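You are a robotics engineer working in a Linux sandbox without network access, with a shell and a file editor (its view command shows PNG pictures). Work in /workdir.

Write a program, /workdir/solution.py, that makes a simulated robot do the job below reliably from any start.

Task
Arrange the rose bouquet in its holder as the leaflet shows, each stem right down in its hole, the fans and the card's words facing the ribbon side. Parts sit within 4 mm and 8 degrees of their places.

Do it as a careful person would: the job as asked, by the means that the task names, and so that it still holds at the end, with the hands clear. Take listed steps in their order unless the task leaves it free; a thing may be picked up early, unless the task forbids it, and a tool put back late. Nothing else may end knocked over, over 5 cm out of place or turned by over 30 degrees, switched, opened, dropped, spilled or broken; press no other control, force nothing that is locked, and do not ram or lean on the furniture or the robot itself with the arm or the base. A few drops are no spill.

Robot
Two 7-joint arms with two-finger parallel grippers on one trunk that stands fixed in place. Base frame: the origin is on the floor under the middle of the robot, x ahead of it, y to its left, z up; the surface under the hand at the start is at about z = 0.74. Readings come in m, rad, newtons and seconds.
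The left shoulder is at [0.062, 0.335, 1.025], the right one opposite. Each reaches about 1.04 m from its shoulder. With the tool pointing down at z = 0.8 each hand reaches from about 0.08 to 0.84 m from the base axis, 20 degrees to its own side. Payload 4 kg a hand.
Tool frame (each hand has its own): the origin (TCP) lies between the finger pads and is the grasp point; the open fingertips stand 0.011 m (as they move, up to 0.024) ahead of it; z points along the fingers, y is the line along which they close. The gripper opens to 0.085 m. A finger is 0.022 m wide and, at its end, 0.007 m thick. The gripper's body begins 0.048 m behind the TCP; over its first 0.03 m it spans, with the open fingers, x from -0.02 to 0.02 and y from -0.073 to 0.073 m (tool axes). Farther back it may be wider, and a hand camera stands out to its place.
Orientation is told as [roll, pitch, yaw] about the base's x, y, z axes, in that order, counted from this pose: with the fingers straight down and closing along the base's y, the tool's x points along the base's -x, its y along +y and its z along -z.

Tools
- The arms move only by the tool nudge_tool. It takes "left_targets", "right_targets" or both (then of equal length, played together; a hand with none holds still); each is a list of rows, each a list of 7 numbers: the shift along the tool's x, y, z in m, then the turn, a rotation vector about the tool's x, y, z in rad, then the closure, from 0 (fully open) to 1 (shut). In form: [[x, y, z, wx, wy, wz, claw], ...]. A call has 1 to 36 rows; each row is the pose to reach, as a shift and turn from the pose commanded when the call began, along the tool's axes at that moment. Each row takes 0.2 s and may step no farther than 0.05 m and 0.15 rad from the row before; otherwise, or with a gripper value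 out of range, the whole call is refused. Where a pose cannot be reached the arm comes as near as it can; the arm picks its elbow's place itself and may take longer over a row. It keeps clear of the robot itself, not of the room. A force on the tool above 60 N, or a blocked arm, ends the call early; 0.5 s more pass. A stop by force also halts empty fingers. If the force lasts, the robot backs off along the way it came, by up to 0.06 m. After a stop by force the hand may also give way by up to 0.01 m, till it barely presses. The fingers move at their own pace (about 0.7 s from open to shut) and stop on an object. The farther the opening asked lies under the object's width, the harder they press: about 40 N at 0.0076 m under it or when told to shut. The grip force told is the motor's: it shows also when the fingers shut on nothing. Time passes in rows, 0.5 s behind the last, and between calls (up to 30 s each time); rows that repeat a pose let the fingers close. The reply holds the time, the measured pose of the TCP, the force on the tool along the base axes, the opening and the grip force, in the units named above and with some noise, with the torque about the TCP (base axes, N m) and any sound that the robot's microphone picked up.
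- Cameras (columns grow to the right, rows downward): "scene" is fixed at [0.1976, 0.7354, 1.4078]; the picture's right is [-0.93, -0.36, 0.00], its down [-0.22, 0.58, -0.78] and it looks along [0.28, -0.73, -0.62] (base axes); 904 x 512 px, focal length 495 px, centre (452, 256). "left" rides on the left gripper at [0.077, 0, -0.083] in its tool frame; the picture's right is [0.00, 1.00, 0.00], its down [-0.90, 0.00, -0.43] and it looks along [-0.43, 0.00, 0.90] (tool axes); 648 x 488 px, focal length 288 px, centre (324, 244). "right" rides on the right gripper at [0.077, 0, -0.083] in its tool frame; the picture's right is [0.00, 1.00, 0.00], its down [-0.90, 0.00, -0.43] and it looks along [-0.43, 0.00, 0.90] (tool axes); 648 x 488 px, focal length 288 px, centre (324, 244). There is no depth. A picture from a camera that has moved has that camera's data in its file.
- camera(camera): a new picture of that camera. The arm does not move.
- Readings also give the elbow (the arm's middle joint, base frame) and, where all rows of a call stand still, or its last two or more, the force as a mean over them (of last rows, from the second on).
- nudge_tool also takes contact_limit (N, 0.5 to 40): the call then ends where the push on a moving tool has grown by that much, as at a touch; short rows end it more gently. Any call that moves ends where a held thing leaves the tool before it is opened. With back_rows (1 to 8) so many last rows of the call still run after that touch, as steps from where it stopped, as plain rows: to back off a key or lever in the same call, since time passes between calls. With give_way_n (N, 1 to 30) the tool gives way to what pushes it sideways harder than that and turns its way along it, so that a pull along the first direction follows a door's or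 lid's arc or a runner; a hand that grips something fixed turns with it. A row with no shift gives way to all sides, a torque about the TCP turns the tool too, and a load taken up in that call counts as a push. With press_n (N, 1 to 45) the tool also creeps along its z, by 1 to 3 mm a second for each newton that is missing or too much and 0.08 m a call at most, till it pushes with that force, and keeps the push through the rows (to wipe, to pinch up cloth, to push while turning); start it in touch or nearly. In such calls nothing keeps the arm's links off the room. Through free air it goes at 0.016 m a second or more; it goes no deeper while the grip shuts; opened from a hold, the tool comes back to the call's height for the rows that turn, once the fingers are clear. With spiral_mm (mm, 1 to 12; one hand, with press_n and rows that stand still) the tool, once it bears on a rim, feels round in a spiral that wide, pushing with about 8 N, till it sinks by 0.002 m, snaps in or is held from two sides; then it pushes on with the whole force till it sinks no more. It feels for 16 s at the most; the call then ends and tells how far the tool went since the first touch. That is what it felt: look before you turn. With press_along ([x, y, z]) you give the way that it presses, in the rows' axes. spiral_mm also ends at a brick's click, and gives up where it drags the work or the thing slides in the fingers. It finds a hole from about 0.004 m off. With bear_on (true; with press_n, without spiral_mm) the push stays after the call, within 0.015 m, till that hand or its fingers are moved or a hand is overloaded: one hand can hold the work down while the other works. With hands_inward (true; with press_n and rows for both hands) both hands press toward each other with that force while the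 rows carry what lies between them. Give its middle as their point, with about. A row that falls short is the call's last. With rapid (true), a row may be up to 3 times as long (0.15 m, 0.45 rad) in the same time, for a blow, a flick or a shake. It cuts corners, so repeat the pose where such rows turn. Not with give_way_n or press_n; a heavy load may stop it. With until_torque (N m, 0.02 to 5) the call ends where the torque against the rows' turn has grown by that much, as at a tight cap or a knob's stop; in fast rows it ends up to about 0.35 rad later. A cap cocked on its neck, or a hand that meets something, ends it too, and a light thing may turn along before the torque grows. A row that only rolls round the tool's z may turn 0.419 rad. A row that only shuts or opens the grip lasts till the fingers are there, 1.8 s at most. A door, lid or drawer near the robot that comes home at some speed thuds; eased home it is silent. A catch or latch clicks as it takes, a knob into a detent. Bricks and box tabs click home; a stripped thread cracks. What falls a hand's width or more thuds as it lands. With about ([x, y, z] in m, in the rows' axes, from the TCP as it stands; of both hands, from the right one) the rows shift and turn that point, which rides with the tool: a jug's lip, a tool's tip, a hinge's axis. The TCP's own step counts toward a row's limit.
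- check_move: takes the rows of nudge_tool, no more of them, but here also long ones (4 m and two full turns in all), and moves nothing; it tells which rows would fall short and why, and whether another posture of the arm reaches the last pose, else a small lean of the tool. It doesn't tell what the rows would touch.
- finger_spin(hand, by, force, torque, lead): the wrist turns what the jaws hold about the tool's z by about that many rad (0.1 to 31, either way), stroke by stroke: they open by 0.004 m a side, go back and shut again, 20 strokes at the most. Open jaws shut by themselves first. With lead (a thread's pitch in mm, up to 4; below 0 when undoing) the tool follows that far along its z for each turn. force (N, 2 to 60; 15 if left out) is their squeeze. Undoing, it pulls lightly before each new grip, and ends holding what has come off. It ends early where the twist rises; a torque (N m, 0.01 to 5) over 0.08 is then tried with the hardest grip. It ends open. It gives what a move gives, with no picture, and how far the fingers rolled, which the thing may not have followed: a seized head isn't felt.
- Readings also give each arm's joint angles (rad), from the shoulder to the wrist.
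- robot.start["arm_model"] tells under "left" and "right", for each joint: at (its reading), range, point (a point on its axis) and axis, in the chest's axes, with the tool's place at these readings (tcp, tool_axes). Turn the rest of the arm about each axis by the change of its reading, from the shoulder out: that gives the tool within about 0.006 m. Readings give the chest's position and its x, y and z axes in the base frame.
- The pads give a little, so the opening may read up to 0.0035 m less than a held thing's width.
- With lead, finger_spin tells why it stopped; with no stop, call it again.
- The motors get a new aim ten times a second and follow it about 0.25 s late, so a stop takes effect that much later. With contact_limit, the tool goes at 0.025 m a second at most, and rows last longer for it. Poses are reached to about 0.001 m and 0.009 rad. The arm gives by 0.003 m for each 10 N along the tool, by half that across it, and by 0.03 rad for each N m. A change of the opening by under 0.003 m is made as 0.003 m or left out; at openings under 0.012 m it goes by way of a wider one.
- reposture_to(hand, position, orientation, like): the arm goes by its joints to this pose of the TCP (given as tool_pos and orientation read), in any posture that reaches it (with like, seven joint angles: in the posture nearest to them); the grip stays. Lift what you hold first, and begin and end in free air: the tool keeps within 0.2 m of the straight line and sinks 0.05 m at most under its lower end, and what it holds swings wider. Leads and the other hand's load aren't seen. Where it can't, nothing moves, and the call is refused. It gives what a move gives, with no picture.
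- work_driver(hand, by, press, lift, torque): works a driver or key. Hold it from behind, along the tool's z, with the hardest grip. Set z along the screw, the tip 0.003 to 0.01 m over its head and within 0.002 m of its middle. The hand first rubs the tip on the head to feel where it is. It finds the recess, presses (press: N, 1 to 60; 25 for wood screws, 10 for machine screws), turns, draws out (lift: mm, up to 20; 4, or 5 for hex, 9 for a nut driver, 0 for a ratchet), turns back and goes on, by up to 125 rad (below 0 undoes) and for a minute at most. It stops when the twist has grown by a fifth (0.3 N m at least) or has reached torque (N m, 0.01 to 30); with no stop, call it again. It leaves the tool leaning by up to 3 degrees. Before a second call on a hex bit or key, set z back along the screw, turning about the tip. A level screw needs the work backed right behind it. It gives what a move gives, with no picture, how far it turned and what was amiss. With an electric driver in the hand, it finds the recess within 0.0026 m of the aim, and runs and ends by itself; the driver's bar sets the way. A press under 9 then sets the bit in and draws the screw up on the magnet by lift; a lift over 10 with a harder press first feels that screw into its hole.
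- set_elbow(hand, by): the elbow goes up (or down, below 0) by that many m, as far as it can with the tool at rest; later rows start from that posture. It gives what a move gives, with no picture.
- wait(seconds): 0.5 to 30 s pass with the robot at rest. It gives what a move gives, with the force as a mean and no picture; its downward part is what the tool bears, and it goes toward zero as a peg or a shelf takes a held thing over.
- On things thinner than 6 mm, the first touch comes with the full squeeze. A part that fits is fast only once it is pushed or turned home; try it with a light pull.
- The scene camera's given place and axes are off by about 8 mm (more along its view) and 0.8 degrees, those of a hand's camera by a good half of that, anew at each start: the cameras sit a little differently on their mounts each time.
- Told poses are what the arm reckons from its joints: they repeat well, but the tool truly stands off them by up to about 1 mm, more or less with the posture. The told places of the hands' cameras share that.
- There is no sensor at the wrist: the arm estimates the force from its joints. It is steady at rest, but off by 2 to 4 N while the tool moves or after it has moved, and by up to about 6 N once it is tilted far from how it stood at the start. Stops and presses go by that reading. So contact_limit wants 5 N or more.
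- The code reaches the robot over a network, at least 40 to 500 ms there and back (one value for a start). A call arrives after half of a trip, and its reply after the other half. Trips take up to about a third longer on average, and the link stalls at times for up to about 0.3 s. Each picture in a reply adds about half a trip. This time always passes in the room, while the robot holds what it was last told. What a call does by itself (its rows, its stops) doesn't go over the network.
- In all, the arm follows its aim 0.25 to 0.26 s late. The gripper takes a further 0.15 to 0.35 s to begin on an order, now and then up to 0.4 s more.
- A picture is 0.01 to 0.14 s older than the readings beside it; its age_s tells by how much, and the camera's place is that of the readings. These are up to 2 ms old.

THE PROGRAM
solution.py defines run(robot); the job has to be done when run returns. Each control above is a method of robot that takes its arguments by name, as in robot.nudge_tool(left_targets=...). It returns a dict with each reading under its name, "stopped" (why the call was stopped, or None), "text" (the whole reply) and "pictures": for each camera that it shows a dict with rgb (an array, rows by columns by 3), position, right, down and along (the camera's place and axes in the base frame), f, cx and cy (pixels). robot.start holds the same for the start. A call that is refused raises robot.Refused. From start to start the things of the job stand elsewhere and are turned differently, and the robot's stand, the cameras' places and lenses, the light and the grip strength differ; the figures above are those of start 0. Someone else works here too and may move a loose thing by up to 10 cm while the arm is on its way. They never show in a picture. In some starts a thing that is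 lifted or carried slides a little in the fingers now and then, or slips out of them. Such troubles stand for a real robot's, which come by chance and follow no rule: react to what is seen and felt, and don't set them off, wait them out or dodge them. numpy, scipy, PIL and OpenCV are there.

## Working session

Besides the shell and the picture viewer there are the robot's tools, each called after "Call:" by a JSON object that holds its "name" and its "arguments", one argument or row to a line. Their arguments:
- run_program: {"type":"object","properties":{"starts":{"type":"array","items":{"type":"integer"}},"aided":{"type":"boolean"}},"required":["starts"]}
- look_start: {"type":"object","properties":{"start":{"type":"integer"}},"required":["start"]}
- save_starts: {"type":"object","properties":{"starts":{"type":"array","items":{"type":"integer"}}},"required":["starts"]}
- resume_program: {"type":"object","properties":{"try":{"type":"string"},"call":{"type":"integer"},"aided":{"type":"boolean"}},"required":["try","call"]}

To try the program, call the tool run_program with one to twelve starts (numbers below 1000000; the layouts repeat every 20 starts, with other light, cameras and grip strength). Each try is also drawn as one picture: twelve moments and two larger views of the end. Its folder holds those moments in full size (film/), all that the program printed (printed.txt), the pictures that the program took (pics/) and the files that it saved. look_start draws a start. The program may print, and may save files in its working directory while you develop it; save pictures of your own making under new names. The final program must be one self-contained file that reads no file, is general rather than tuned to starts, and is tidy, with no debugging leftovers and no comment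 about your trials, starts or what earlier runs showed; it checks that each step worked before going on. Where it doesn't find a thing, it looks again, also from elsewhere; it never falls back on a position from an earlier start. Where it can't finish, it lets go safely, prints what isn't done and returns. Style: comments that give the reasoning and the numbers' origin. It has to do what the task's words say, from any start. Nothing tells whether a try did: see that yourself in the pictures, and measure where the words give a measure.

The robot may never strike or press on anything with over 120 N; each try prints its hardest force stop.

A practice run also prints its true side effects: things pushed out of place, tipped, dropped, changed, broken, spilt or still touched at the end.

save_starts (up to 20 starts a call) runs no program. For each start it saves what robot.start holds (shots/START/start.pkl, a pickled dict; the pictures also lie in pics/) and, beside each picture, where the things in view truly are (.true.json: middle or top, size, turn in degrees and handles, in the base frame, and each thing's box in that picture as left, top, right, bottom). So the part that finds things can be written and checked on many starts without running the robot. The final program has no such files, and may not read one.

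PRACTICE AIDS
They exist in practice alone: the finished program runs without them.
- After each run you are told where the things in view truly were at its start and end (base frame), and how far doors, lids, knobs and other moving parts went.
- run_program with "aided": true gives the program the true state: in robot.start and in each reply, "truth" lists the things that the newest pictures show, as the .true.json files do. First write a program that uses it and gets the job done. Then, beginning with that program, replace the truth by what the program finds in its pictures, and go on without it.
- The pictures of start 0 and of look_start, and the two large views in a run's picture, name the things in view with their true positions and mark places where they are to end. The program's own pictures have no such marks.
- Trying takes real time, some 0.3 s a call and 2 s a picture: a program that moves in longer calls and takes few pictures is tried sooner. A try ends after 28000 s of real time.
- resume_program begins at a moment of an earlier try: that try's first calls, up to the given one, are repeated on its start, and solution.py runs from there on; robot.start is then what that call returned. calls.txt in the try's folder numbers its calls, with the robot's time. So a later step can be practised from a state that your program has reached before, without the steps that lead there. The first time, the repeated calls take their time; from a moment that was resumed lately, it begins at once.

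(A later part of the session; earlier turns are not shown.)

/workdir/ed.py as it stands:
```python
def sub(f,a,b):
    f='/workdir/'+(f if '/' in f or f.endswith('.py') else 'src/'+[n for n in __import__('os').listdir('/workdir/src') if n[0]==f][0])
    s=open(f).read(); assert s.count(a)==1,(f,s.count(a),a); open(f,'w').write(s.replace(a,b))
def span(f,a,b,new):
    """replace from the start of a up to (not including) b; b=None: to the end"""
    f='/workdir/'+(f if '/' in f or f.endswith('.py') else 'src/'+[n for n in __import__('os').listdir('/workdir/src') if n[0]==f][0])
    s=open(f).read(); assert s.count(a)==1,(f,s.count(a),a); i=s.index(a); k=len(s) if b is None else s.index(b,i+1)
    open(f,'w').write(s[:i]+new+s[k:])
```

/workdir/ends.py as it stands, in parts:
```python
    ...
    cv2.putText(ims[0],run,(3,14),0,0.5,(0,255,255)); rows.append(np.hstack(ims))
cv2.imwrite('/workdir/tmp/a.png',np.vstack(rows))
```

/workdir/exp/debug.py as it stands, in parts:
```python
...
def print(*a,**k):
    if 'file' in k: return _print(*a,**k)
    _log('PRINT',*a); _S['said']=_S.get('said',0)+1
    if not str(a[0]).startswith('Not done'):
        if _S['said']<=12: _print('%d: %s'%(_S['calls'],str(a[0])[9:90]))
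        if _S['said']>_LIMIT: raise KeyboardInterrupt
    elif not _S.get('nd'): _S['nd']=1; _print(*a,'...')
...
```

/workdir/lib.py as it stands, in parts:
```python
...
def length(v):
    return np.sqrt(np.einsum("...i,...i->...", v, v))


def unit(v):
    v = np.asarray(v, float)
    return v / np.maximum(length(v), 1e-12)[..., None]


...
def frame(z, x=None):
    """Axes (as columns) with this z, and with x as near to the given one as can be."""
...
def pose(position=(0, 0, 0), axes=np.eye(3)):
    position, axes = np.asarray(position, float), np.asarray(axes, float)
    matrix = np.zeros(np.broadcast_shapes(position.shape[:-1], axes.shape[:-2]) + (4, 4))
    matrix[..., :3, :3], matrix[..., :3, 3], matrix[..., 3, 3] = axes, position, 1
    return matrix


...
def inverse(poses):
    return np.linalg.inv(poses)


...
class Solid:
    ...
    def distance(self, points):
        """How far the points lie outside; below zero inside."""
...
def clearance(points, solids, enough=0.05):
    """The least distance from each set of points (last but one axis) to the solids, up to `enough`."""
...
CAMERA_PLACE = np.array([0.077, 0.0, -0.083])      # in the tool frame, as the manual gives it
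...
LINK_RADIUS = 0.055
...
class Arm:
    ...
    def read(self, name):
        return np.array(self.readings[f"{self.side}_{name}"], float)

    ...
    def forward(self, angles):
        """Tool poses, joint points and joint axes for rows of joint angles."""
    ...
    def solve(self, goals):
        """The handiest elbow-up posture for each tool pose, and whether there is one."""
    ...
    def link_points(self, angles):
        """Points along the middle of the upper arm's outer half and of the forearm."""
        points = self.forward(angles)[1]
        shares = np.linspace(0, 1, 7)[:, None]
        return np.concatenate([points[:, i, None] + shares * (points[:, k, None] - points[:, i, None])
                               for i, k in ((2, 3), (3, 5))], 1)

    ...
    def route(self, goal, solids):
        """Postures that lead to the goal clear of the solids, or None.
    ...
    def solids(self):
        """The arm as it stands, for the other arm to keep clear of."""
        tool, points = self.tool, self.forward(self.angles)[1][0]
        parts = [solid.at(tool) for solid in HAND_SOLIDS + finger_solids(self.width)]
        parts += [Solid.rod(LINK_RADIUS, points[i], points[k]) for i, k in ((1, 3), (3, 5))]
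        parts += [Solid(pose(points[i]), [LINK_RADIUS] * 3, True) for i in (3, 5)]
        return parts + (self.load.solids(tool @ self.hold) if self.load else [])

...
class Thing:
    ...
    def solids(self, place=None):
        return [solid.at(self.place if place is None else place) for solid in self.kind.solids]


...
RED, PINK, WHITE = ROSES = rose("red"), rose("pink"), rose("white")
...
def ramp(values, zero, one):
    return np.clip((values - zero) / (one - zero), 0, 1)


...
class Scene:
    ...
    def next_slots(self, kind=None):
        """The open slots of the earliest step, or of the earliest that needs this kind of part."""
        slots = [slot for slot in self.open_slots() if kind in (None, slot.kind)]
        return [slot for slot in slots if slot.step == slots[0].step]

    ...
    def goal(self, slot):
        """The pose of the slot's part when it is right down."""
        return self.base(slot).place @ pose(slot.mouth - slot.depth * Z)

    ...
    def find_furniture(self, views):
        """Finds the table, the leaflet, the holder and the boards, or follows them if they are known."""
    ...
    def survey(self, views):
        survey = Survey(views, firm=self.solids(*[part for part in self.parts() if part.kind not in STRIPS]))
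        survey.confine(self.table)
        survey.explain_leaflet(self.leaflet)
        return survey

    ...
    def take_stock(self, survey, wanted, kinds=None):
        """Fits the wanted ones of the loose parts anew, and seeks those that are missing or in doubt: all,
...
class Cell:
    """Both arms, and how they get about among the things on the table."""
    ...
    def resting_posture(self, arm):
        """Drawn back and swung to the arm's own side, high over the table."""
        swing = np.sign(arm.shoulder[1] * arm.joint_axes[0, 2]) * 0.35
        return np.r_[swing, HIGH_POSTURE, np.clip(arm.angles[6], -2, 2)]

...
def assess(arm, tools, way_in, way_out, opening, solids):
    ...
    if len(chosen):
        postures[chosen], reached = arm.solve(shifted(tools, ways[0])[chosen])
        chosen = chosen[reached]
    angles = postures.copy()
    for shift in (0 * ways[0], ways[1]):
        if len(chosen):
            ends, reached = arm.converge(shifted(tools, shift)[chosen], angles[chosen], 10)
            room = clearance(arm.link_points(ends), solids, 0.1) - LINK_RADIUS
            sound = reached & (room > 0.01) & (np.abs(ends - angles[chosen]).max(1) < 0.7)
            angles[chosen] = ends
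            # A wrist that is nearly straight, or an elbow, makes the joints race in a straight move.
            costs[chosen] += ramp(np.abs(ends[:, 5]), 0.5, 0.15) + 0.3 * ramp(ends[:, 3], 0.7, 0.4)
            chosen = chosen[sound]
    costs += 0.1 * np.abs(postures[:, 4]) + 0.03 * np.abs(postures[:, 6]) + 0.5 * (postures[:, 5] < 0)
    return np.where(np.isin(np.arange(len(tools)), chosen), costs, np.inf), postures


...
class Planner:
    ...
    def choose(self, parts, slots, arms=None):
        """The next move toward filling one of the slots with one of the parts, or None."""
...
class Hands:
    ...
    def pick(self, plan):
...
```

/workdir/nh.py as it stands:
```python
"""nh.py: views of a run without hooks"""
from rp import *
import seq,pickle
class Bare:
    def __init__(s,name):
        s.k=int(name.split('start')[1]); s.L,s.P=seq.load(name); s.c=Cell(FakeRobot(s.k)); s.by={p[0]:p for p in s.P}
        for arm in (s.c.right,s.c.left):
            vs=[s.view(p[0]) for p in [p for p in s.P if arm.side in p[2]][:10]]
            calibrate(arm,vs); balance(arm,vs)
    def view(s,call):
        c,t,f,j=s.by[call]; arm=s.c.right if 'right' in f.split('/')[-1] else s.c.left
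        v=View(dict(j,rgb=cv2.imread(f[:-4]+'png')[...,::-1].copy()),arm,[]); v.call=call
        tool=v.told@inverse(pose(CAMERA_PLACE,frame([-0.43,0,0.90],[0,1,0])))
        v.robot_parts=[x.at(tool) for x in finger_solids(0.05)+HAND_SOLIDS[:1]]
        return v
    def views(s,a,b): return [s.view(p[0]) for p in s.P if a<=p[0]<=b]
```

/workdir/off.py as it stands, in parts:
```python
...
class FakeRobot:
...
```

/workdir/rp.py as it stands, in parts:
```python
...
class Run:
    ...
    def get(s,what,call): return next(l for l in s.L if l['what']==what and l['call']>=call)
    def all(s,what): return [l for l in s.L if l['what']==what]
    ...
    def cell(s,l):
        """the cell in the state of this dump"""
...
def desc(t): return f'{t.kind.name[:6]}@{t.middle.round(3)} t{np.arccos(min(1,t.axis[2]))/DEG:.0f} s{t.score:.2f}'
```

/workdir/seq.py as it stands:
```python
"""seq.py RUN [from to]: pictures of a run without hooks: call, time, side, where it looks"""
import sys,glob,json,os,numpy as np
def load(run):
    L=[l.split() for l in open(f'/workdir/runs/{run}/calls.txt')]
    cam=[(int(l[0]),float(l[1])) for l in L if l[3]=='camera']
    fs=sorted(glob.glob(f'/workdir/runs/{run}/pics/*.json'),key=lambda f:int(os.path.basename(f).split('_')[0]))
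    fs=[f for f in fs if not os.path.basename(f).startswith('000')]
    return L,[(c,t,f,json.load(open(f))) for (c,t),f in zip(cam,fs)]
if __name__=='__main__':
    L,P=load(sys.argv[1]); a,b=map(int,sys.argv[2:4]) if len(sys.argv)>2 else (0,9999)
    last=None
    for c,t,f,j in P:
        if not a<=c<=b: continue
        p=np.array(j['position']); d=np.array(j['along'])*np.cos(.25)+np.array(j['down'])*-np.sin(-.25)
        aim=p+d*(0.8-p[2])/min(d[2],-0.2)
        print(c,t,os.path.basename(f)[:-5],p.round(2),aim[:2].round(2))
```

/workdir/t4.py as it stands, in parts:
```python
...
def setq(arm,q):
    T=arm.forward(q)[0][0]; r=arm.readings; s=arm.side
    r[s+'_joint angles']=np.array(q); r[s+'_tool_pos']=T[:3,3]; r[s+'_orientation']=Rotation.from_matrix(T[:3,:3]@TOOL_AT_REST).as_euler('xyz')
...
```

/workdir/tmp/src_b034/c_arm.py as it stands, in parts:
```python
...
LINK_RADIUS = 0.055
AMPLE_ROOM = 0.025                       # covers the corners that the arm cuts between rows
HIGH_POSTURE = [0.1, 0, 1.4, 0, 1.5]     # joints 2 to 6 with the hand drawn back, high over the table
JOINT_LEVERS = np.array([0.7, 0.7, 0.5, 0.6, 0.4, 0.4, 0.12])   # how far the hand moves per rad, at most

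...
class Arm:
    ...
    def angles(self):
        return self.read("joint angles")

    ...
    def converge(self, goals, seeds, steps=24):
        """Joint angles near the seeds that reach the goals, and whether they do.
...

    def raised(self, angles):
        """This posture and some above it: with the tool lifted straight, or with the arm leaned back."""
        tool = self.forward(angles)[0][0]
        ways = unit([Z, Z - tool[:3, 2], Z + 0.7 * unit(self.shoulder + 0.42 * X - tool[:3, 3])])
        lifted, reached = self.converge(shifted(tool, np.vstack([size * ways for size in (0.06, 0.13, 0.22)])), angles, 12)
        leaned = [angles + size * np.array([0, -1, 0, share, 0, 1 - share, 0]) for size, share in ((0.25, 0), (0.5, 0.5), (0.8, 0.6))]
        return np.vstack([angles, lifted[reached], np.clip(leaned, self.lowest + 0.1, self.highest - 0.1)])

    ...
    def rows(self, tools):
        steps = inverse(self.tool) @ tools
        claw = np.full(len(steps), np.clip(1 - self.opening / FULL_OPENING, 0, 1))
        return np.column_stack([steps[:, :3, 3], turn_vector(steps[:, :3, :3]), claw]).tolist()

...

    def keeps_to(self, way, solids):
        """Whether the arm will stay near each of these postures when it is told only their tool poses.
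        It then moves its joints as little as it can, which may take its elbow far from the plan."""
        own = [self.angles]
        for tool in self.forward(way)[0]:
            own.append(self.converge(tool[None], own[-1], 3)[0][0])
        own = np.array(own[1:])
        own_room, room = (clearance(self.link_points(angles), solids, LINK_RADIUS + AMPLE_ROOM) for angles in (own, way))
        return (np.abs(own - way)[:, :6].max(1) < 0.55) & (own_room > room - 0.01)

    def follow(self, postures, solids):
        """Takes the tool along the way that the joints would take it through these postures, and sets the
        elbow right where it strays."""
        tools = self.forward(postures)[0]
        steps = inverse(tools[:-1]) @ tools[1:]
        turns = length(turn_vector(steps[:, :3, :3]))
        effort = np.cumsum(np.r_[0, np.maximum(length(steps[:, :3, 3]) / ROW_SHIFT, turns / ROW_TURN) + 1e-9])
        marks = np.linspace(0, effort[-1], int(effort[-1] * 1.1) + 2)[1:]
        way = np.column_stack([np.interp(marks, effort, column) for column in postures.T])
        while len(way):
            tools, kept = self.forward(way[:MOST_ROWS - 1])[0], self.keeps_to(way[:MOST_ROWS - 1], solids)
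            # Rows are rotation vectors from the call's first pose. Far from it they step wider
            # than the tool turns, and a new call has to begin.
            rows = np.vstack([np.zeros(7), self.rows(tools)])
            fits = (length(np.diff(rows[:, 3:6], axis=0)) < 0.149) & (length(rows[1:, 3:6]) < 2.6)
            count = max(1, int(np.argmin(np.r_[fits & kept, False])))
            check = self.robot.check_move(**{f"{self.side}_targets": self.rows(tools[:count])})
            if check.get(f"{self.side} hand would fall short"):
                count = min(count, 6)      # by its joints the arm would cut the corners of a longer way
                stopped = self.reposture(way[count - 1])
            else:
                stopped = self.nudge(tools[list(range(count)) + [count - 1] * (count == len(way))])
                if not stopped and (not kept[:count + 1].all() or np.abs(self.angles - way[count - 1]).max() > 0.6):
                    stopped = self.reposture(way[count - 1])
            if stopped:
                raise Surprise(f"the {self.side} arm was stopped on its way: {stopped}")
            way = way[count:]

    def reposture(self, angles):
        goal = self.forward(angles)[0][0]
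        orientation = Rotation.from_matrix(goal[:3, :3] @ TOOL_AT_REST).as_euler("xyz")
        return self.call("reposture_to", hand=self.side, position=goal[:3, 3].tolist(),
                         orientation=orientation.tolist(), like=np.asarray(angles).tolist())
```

```bash
cd /workdir && cat > tmp/w168.py <<'EOF'
from nh import *
r=Bare('034_start168'); sc=r.c.scene
V=[r.view(p[0]) for p in r.P[:20]]
sc.find_furniture(V); sc.take_stock(sc.survey(V),[])
for s in sc.slots[:3]: s.part=Thing(s.kind,sc.goal(s),standing=True)
sc.loose=[p for p in sc.loose if p.kind not in STRIPS and p.kind is not PINK]
for s in sc.slots[4:6]: s.part=Thing(s.kind,sc.goal(s),standing=True)
sc.take_stock(sc.survey(r.views(513,528)),[],{PINK})
print([desc(p) for p in sc.loose])
pickle.dump(dict(furn=[(t.kind.name,t.place,t.score,t.standing,t.laid) for t in (sc.table,sc.leaflet,sc.boards[0],sc.holder,sc.boards[1])],
   loose=[(t.kind.name,t.place,t.score,t.standing,t.laid) for t in sc.loose],slots=[(s.mouth,s.part and (s.kind.name,s.part.place,1,True,0)) for s in sc.slots],
   tool=r.view(528).told@inverse(pose(CAMERA_PLACE,frame([-0.43,0,0.90],[0,1,0])))),open('tmp/s168.pkl','wb'))
EOF
python3 - <<'EOF'
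exec(open('tmp/w168.py').read())
EOF
cat > tmp/w168b.py <<'EOF'
from nh import *
st=pickle.load(open('tmp/s168.pkl','rb')); c=Cell(FakeRobot(168)); sc=c.scene; f=lambda t: t and Thing(KINDS[t[0]],t[1].copy(),*t[2:])
sc.table,sc.leaflet,rack,sc.holder,tray=map(f,st['furn']); sc.loose=[f(t) for t in st['loose']]; sc.boards=[rack,tray]
for slot,(m,t) in zip(sc.slots,st['slots']): slot.mouth,slot.part=m.copy(),f(t)
a=c.right; q0=a.solve(st['tool'][None])[0][0]; setq(a,q0); setq(c.left,c.resting_posture(c.left)); print('q0',q0)
P=Planner(c); part=[p for p in sc.loose if p.kind is PINK][0]
plan=P.choose([part],sc.next_slots(),[a]); print(plan.cost,plan.pick.posture,plan.pick.tool[:3,3])
S=sc.solids()[1:]
way=a.route(plan.pick.posture,sc.solids())
for q in way[::max(1,len(way)//20)]: print(q.round(2),a.forward(q)[0][0,:3,3].round(3),(clearance(a.link_points(q[None]),S,0.3)-LINK_RADIUS).round(3))
EOF
python3 - <<'EOF'
exec(open('tmp/w168b.py').read())
EOF
```

```text
['fan@[0.59  0.287 0.878] t4 s0.86', 'fan@[0.555 0.398 0.878] t2 s0.83', 'card@[ 0.588 -0.334  0.888] t3 s0.95', 'red ro@[ 0.514 -0.258  0.842] t3 s0.95', 'red ro@[ 0.504 -0.187  0.842] t3 s0.91', 'red ro@[ 0.438 -0.347  0.842] t2 s0.90', 'white @[ 0.361 -0.354  0.842] t2 s0.89', 'white @[ 0.43  -0.269  0.842] t2 s0.79', 'white @[ 0.329 -0.054  0.762] t83 s0.89', 'red ro@[ 0.553 -0.258  0.764] t154 s0.58', 'eucaly@[ 0.591 -0.252  0.858] t2 s0.80', 'eucaly@[ 0.582 -0.175  0.858] t2 s0.79', 'pink r@[ 0.482 -0.546  0.759] t83 s0.92']
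q0 [-0.6596  0.4196 -0.0207  1.8286 -0.4003  0.7513 -1.8588]
2.152488281588603 [-1.1835  0.7017 -0.1895  2.2516 -1.6127  0.6001 -0.0735] [ 0.4703 -0.549   0.772 ]
[-0.66  0.42 -0.02  1.83 -0.4   0.75 -1.86] [ 0.488 -0.543  0.92 ] [0.046]
[-0.66  0.42 -0.02  1.83 -0.4   0.75 -1.86] [ 0.488 -0.543  0.92 ] [0.046]
[-0.68  0.42 -0.02  1.85 -0.45  0.75 -1.79] [ 0.484 -0.539  0.916] [0.042]
[-0.7   0.42 -0.03  1.87 -0.5   0.74 -1.72] [ 0.481 -0.535  0.913] [0.039]
[-0.72  0.43 -0.03  1.89 -0.54  0.74 -1.65] [ 0.478 -0.531  0.91 ] [0.036]
[-0.74  0.43 -0.03  1.91 -0.59  0.74 -1.58] [ 0.475 -0.528  0.907] [0.034]
[-0.76  0.43 -0.04  1.94 -0.64  0.73 -1.51] [ 0.472 -0.525  0.905] [0.032]
[-0.78  0.43 -0.04  1.96 -0.69  0.73 -1.44] [ 0.47  -0.523  0.903] [0.03]
[-0.8   0.44 -0.05  1.98 -0.74  0.73 -1.37] [ 0.467 -0.521  0.901] [0.028]
[-0.82  0.44 -0.05  2.   -0.78  0.72 -1.3 ] [ 0.465 -0.519  0.9  ] [0.026]
[-0.84  0.44 -0.05  2.02 -0.83  0.72 -1.24] [ 0.463 -0.518  0.898] [0.025]
[-0.86  0.44 -0.06  2.04 -0.88  0.72 -1.17] [ 0.461 -0.517  0.897] [0.024]
[-0.88  0.44 -0.06  2.06 -0.93  0.71 -1.1 ] [ 0.459 -0.517  0.896] [0.024]
[-0.9   0.45 -0.06  2.08 -0.98  0.71 -1.03] [ 0.457 -0.518  0.895] [0.023]
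[-0.92  0.45 -0.07  2.11 -1.03  0.7  -0.96] [ 0.455 -0.518  0.894] [0.023]
[-0.94  0.45 -0.07  2.13 -1.07  0.7  -0.89] [ 0.453 -0.52   0.894] [0.024]
[-0.96  0.45 -0.07  2.15 -1.12  0.7  -0.82] [ 0.45  -0.521  0.893] [0.024]
[-0.98  0.46 -0.08  2.17 -1.17  0.69 -0.75] [ 0.448 -0.523  0.892] [0.025]
[-1.    0.46 -0.08  2.19 -1.22  0.69 -0.68] [ 0.445 -0.525  0.891] [0.026]
[-1.02  0.46 -0.08  2.21 -1.27  0.69 -0.61] [ 0.442 -0.528  0.89 ] [0.027]
[-1.04  0.46 -0.09  2.23 -1.31  0.68 -0.54] [ 0.439 -0.531  0.889] [0.029]
[-1.06  0.46 -0.09  2.25 -1.36  0.68 -0.47] [ 0.435 -0.534  0.888] [0.031]
[-1.08  0.47 -0.1   2.28 -1.41  0.68 -0.4 ] [ 0.431 -0.538  0.886] [0.033]
[-1.09  0.49 -0.11  2.28 -1.45  0.66 -0.35] [ 0.432 -0.539  0.878] [0.032]
[-1.1   0.52 -0.13  2.28 -1.49  0.65 -0.3 ] [ 0.433 -0.539  0.869] [0.032]
[-1.11  0.55 -0.14  2.29 -1.53  0.64 -0.25] [ 0.433 -0.539  0.861] [0.031]
[-1.13  0.58 -0.16  2.29 -1.56  0.63 -0.2 ] [ 0.433 -0.539  0.852] [0.031]
[-1.14  0.6  -0.17  2.3  -1.6   0.61 -0.14] [ 0.433 -0.539  0.844] [0.032]
[-1.15  0.63 -0.19  2.3  -1.64  0.6  -0.09] [ 0.432 -0.539  0.835] [0.032]
[-1.16  0.66 -0.21  2.31 -1.68  0.59 -0.04] [ 0.431 -0.538  0.826] [0.033]
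[-1.16  0.66 -0.21  2.31 -1.68  0.59 -0.04] [ 0.431 -0.538  0.826] [0.033]
[-1.17  0.68 -0.2   2.28 -1.65  0.59 -0.06] [ 0.431 -0.549  0.821] [0.022]
[-1.18  0.7  -0.19  2.25 -1.61  0.6  -0.07] [ 0.431 -0.559  0.816] [0.011]
```

```bash
cd /workdir && cat > tmp/e7.py <<'EOF'
from ed import *
sub('c','''AMPLE_ROOM = 0.025                       # covers the corners that the arm cuts between rows
''','''AMPLE_ROOM = 0.025                       # covers the corners that the arm cuts between rows
ELBOW_PLAY = 0.10                        # how far the elbow may stray from the plan when the arm picks its place
''')
sub('c','''    def raised(self, angles):''','''    def elbow_room(self, angles, solids):
        """The same for the upper arm and the forearm alone, and without the trunk, which the arm minds by itself."""
        others = [solid for solid in solids if solid.distance(self.shoulder) > 0]
        return clearance(self.link_points(angles), others, LINK_RADIUS + 2 * ELBOW_PLAY) - LINK_RADIUS

    def raised(self, angles):''')
span('c','    def keeps_to(self','    def follow(self','''    def keeps_to(self, way, solids):
        """Whether the arm can be left to pass each of these postures when it is told only their tool poses.
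        It then moves its joints as little as it can, which may take its elbow far from the plan."""
        own = [self.angles]
        for tool in self.forward(way)[0]:
            own.append(self.converge(tool[None], own[-1], 3)[0][0])
        own = np.array(own[1:])
        room = np.minimum(self.elbow_room(own, solids), self.elbow_room(way, solids))
        return (np.abs(own - way)[:, :6].max(1) < 0.55) & (room > ELBOW_PLAY)

    def straight_on(self, way):
        """How many of these postures the joints can pass in one go, cutting no corner by more than 5 mm."""
        def cut(count):
            along, chord = (way[:count] - self.angles) * JOINT_LEVERS, unit((way[count - 1] - self.angles) * JOINT_LEVERS)
            return length(along - np.outer(along @ chord, chord)).max()

        return max(count for count in range(1, min(len(way), 6) + 1) if cut(count) < 0.005)

''')
span('c','    def follow(self','        tools = self.forward(postures)[0]','''    def follow(self, postures, solids):
        """Takes the tool along the way that the joints would take it through these postures, and sets the
        elbow right where it strays. Where it has no room to stray, as by a wall, the arm goes by its joints."""
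''')
span('c','            count = max(1, int(np.argmin(np.r_[fits & kept, False])))','            else:','''            count = int(np.argmin(np.r_[fits & kept, False]))
            check = count and self.robot.check_move(**{f"{self.side}_targets": self.rows(tools[:count])})
            if not count or check.get(f"{self.side} hand would fall short"):
                count = self.straight_on(way)
                stopped = self.reposture(way[count - 1])
''')
sub('h','''            sound = reached & (room > 0.01) & (np.abs(ends - angles[chosen]).max(1) < 0.7)
            angles[chosen] = ends
            # A wrist that is nearly straight, or an elbow, makes the joints race in a straight move.
            costs[chosen] += ramp(np.abs(ends[:, 5]), 0.5, 0.15) + 0.3 * ramp(ends[:, 3], 0.7, 0.4)
''','''            # A wrist that is nearly straight, or an elbow, makes the joints race in a straight move, and the elbow swing.
            racing, tight = ramp(np.abs(ends[:, 5]), 0.5, 0.15), ramp(arm.elbow_room(ends, solids), ELBOW_PLAY, 0)
            sound = reached & (room > 0.01) & (racing + tight < 1.3) & (np.abs(ends - angles[chosen]).max(1) < 0.7)
            angles[chosen] = ends
            costs[chosen] += racing + tight ** 2 + 0.3 * ramp(ends[:, 3], 0.7, 0.4)
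''')
EOF
cat ed.py; python3 - <<'EOF'
exec(open('tmp/e7.py').read())
EOF
python3 build.py lib; sed -n '/def keeps_to/,$p' src/c_arm.py; python3 - <<'EOF'
from rp import *
import glob
for name in sorted(glob.glob('runs/033_*'))+sorted(glob.glob('runs/028_*')):
    r=Run(name[5:]); l=r.all('choose')[0]; c=r.cell(l); S=c.scene.solids()
    out=[]
    for side in ('right','left'):
        a=getattr(c,side)
        q=np.array([s['q'][side] for s in r.snaps.values() if s['side']==side])
        ro=a.elbow_room(q,S)
        out+=[side,len(q),[int((ro<t).sum()) for t in (.03,.06,.1)]]
    print(name[5:],*out, a.elbow_room(c.resting_posture(a)[None],S).round(2), c.right.elbow_room(c.resting_posture(c.right)[None],S).round(2))
EOF
```

```text
def sub(f,a,b):
    f='/workdir/'+(f if '/' in f or f.endswith('.py') else 'src/'+[n for n in __import__('os').listdir('/workdir/src') if n[0]==f][0])
    s=open(f).read(); assert s.count(a)==1,(f,s.count(a),a); open(f,'w').write(s.replace(a,b))
def span(f,a,b,new):
    """replace from the start of a up to (not including) b; b=None: to the end"""
    f='/workdir/'+(f if '/' in f or f.endswith('.py') else 'src/'+[n for n in __import__('os').listdir('/workdir/src') if n[0]==f][0])
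    s=open(f).read(); assert s.count(a)==1,(f,s.count(a),a); i=s.index(a); k=len(s) if b is None else s.index(b,i+1)
    open(f,'w').write(s[:i]+new+s[k:])
    def keeps_to(self, way, solids):
        """Whether the arm can be left to pass each of these postures when it is told only their tool poses.
        It then moves its joints as little as it can, which may take its elbow far from the plan."""
        own = [self.angles]
        for tool in self.forward(way)[0]:
            own.append(self.converge(tool[None], own[-1], 3)[0][0])
        own = np.array(own[1:])
        room = np.minimum(self.elbow_room(own, solids), self.elbow_room(way, solids))
        return (np.abs(own - way)[:, :6].max(1) < 0.55) & (room > ELBOW_PLAY)

    def straight_on(self, way):
        """How many of these postures the joints can pass in one go, cutting no corner by more than 5 mm."""
        def cut(count):
            along, chord = (way[:count] - self.angles) * JOINT_LEVERS, unit((way[count - 1] - self.angles) * JOINT_LEVERS)
            return length(along - np.outer(along @ chord, chord)).max()

        return max(count for count in range(1, min(len(way), 6) + 1) if cut(count) < 0.005)

    def follow(self, postures, solids):
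        """Takes the tool along the way that the joints would take it through these postures, and sets the
        elbow right where it strays. Where it has no room to stray, as by a wall, the arm goes by its joints."""
        tools = self.forward(postures)[0]
        steps = inverse(tools[:-1]) @ tools[1:]
        turns = length(turn_vector(steps[:, :3, :3]))
        effort = np.cumsum(np.r_[0, np.maximum(length(steps[:, :3, 3]) / ROW_SHIFT, turns / ROW_TURN) + 1e-9])
        marks = np.linspace(0, effort[-1], int(effort[-1] * 1.1) + 2)[1:]
        way = np.column_stack([np.interp(marks, effort, column) for column in postures.T])
        while len(way):
            tools, kept = self.forward(way[:MOST_ROWS - 1])[0], self.keeps_to(way[:MOST_ROWS - 1], solids)
            # Rows are rotation vectors from the call's first pose. Far from it they step wider
            # than the tool turns, and a new call has to begin.
            rows = np.vstack([np.zeros(7), self.rows(tools)])
            fits = (length(np.diff(rows[:, 3:6], axis=0)) < 0.149) & (length(rows[1:, 3:6]) < 2.6)
            count = int(np.argmin(np.r_[fits & kept, False]))
            check = count and self.robot.check_move(**{f"{self.side}_targets": self.rows(tools[:count])})
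            if not count or check.get(f"{self.side} hand would fall short"):
                count = self.straight_on(way)
                stopped = self.reposture(way[count - 1])
            else:
                stopped = self.nudge(tools[list(range(count)) + [count - 1] * (count == len(way))])
                if not stopped and (not kept[:count + 1].all() or np.abs(self.angles - way[count - 1]).max() > 0.6):
                    stopped = self.reposture(way[count - 1])
            if stopped:
                raise Surprise(f"the {self.side} arm was stopped on its way: {stopped}")
            way = way[count:]

    def reposture(self, angles):
        goal = self.forward(angles)[0][0]
        orientation = Rotation.from_matrix(goal[:3, :3] @ TOOL_AT_REST).as_euler("xyz")
        return self.call("reposture_to", hand=self.side, position=goal[:3, 3].tolist(),
                         orientation=orientation.tolist(), like=np.asarray(angles).tolist())
033_start161 right 189 [1, 6, 18] left 106 [0, 20, 28] [0.2] [0.2]
033_start163 right 158 [2, 10, 17] left 127 [0, 0, 0] [0.2] [0.2]
033_start164 right 390 [2, 5, 11] left 121 [0, 0, 16] [0.2] [0.2]
033_start165 right 141 [1, 3, 8] left 119 [0, 0, 0] [0.2] [0.17]
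033_start166 right 149 [4, 6, 11] left 103 [0, 20, 20] [0.2] [0.2]
033_start178 right 168 [3, 9, 15] left 122 [8, 20, 24] [0.2] [0.2]
028_start147 right 181 [4, 7, 10] left 119 [0, 4, 8] [0.2] [0.2]
028_start157 right 161 [3, 6, 16] left 130 [0, 0, 12] [0.2] [0.17]
028_start158 right 246 [0, 5, 9] left 215 [4, 20, 20] [0.2] [0.2]
028_start159 right 154 [1, 6, 16] left 120 [4, 4, 4] [0.2] [0.17]
028_start160 right 139 [7, 11, 15] left 111 [0, 0, 4] [0.2] [0.2]
028_start162 right 147 [2, 6, 9] left 112 [0, 0, 16] [0.2] [0.2]
```

```bash
cd /workdir && python3 seq.py 034_start168 1215 1400 | cut -c1-70
```

```text
1217 2261.8 1286_right [0.51 0.09 1.14] [0.48 0.15]
1240 2326.0 1310_right [0.36 0.02 1.06] [0.58 0.1 ]
1243 2330.4 1313_right [0.38 0.14 1.06] [ 0.47 -0.11]
1249 2339.8 1319_right [0.48 0.06 1.06] [0.21 0.11]
1255 2349.5 1325_right [ 0.47 -0.21  1.08] [0.74 0.02]
1258 2354.3 1328_right [ 0.67 -0.27  1.08] [0.37 0.03]
1261 2360.0 1331_right [ 0.62 -0.07  1.08] [ 0.51 -0.48]
1268 2371.2 1338_right [ 0.66 -0.16  1.04] [ 0.46 -0.2 ]
1284 2404.9 1354_left [ 0.35 -0.06  0.91] [ 0.81 -0.31]
1286 2408.9 1357_left [ 0.35 -0.06  0.91] [ 0.81 -0.31]
1288 2412.9 1359_left [ 0.35 -0.06  0.91] [ 0.81 -0.31]
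1290 2416.9 1361_left [ 0.35 -0.06  0.91] [ 0.81 -0.31]
1295 2429.3 1366_right [0.41 0.15 1.17] [ 0.24 -0.09]
1306 2459.9 1377_right [0.5  0.16 1.06] [ 0.43 -0.07]
1309 2463.3 1380_right [0.58 0.07 1.06] [0.35 0.02]
1312 2468.8 1383_right [0.46 0.05 1.06] [0.53 0.27]
1315 2473.4 1386_right [ 0.48 -0.28  1.08] [ 0.78 -0.07]
1318 2478.1 1389_right [ 0.66 -0.35  1.08] [ 0.4  -0.01]
1321 2483.7 1392_right [ 0.64 -0.15  1.08] [ 0.48 -0.54]
1326 2493.1 1397_right [ 0.63 -0.27  1.05] [ 0.51 -0.22]
1339 2523.0 1410_left [0.44 0.05 0.97] [ 1.11 -0.47]
1341 2526.9 1412_left [0.44 0.05 0.97] [ 1.11 -0.47]
1343 2530.8 1414_left [0.44 0.05 0.97] [ 1.11 -0.47]
1345 2534.8 1417_left [0.44 0.05 0.97] [ 1.11 -0.47]
1350 2546.4 1422_right [0.58 0.15 1.18] [0.44 0.05]
1368 2599.6 1440_right [0.53 0.07 1.06] [0.27 0.13]
1371 2605.2 1443_right [0.44 0.15 1.06] [ 0.51 -0.1 ]
1377 2614.2 1449_right [0.41 0.03 1.06] [0.64 0.1 ]
1380 2619.3 1452_right [ 0.51 -0.16  1.15] [ 0.75 -0.26]
1383 2622.5 1455_right [ 0.27 -0.21  1.13] [ 0.86 -0.39]
1386 2626.5 1458_right [ 0.38 -0.11  1.15] [ 0.44 -0.4 ]
1389 2629.6 1461_right [ 0.44 -0.06  1.13] [ 0.58 -0.66]
1392 2634.4 1464_right [ 0.47 -0.4   1.15] [ 0.2  -0.46]
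1395 2638.0 1467_right [ 0.63 -0.15  1.08] [ 0.25 -0.5 ]
1398 2642.0 1470_right [ 0.64 -0.32  1.17] [ 0.21 -0.19]
```

```bash
cd /workdir && cat > mo.py <<'EOF'
"""mo.py RUN ncols scale calls... -> tmp/a.png (runs without hooks)"""
import sys,seq,cv2,numpy as np
L,P=seq.load(sys.argv[1]); n,s=int(sys.argv[2]),float(sys.argv[3]); by={p[0]:p[2][:-4]+'png' for p in P}
ims=[]
for c in map(int,sys.argv[4:]):
    im=cv2.resize(cv2.imread(by[c]),None,fx=s,fy=s,interpolation=cv2.INTER_AREA); cv2.putText(im,str(c),(3,14),0,0.5,(0,255,255)); ims.append(im)
ims+=[ims[0]*0]*(-len(ims)%n)
cv2.imwrite('/workdir/tmp/a.png',np.vstack([np.hstack(ims[i:i+n]) for i in range(0,len(ims),n)]))
EOF
python3 mo.py 034_start168 3 0.75 1339 1343 1350 1368 1371 1377; sed -n 1346,1368p runs/034_start168/calls.txt | tr '\n' ';'
```

```text
1346 2536.2 s check_move;1347 2541.0 s nudge_tool;1348 2541.5 s check_move;1349 2546.0 s nudge_tool;1350 2546.4 s camera;1351 2552.8 s nudge_tool;1352 2554.1 s nudge_tool;1353 2555.4 s nudge_tool;1354 2560.7 s nudge_tool;1355 2563.1 s nudge_tool;1356 2564.4 s nudge_tool;1357 2570.5 s nudge_tool;1358 2573.1 s nudge_tool;1359 2574.5 s nudge_tool;1360 2581.1 s nudge_tool;1361 2583.5 s nudge_tool;1362 2588.2 s nudge_tool;1363 2589.5 s nudge_tool;1364 2592.1 s nudge_tool;1365 2595.4 s nudge_tool;1366 2596.5 s check_move;1367 2599.2 s nudge_tool;1368 2599.6 s camera;
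```

View /workdir/tmp/a.png

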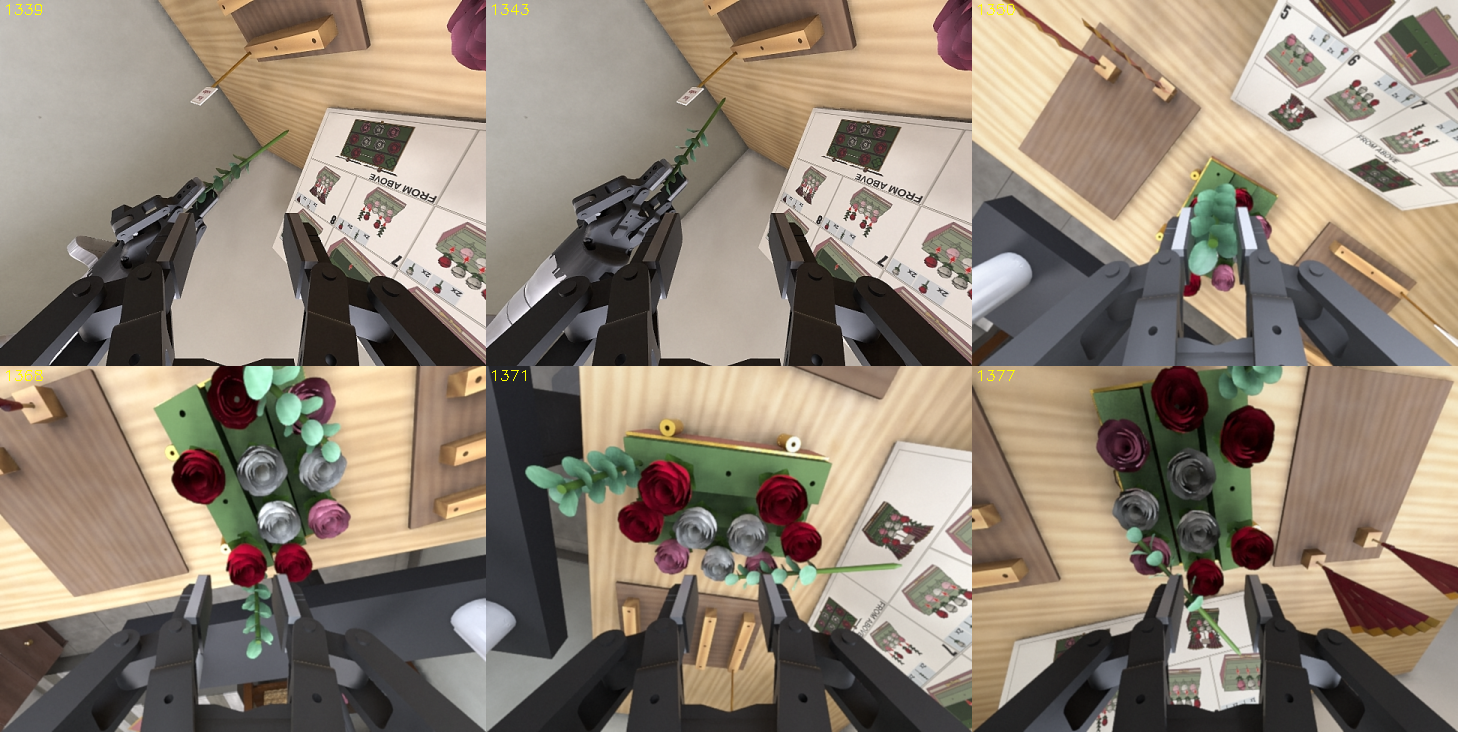

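```bash
cd /workdir && python3 seq.py 034_start168 1860 2060 | cut -c1-70 | head -50
```

```text
1862 3290.9 1939_left [0.32 0.14 1.15] [ 0.44 -0.1 ]
1868 3299.8 1945_left [0.34 0.44 1.13] [ 0.66 -0.09]
1871 3304.6 1948_left [0.59 0.2  1.15] [ 0.45 -0.05]
1874 3308.8 1951_left [0.57 0.44 1.13] [ 0.27 -0.11]
1877 3312.7 1954_left [0.65 0.24 1.08] [0.14 0.24]
1880 3316.5 1957_left [0.56 0.07 1.08] [0.3  0.52]
1883 3319.9 1960_left [0.6  0.34 1.15] [0.35 0.48]
1889 3328.6 1966_left [0.35 0.04 1.13] [0.65 0.58]
1892 3332.1 1969_left [0.33 0.28 1.15] [0.47 0.53]
1895 3336.2 1972_left [0.23 0.24 1.13] [0.85 0.24]
1898 3347.5 1975_left [0.45 0.13 1.06] [0.69 0.13]
1901 3352.0 1978_left [0.52 0.02 1.06] [0.51 0.29]
1907 3361.4 1984_left [0.57 0.13 1.06] [ 0.35 -0.01]
1910 3366.5 1987_left [0.41 0.09 1.08] [ 0.6  -0.25]
1913 3371.1 1990_left [0.58 0.11 1.08] [ 0.31 -0.26]
1916 3375.9 1993_left [ 0.57 -0.03  1.1 ] [0.31 0.16]
1919 3380.8 1996_left [ 0.44 -0.09  1.08] [0.71 0.29]
1924 3394.1 2001_right [ 0.43 -0.05  1.09] [0.62 0.3 ]
1927 3397.8 2004_right [ 0.6  -0.07  1.09] [0.31 0.31]
1933 3406.1 2010_right [0.59 0.08 1.11] [ 0.33 -0.13]
1936 3410.8 2013_right [0.45 0.13 1.09] [ 0.75 -0.26]
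1941 3420.4 2018_right [0.59 0.12 1.07] [ 0.48 -0.03]
1955 3484.0 2033_right [ 0.47 -0.41  1.  ] [ 0.38 -0.23]
1958 3489.4 2036_right [ 0.48 -0.29  1.  ] [ 0.37 -0.46]
1961 3493.9 2039_right [ 0.37 -0.34  1.  ] [ 0.52 -0.44]
1964 3497.2 2042_right [ 0.34 -0.44  0.97] [ 0.55 -0.64]
1967 3501.5 2045_right [ 0.49 -0.42  0.97] [ 0.36 -0.67]
1970 3506.1 2048_right [ 0.54 -0.59  0.97] [ 0.29 -0.45]
1976 3515.0 2054_right [ 0.35 -0.62  0.97] [ 0.43 -0.39]
1981 3545.3 2059_right [ 0.36 -0.57  0.86] [ 0.5  -0.51]
1992 3569.0 2070_right [ 0.47 -0.29  1.  ] [ 0.43 -0.38]
2003 3597.8 2081_right [0.46 0.05 1.06] [0.53 0.27]
2009 3607.3 2087_right [0.58 0.07 1.06] [0.35 0.02]
2012 3610.8 2090_right [0.5  0.16 1.06] [ 0.42 -0.06]
2015 3615.8 2093_right [ 0.5  -0.25  1.08] [ 0.28 -0.61]
2018 3621.2 2096_right [ 0.5  -0.45  1.08] [ 0.29 -0.07]
2021 3625.6 2099_right [ 0.32 -0.34  1.08] [ 0.48 -0.17]
2026 3636.0 2104_right [ 0.48 -0.34  1.05] [ 0.36 -0.37]
2041 3669.5 2120_left [0.44 0.05 0.97] [ 1.11 -0.47]
2043 3673.5 2122_left [0.44 0.05 0.97] [ 1.11 -0.47]
2045 3677.4 2124_left [0.44 0.05 0.97] [ 1.11 -0.47]
2047 3681.5 2126_left [0.44 0.05 0.97] [ 1.11 -0.47]
2052 3693.7 2131_right [0.58 0.15 1.18] [0.45 0.05]
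```

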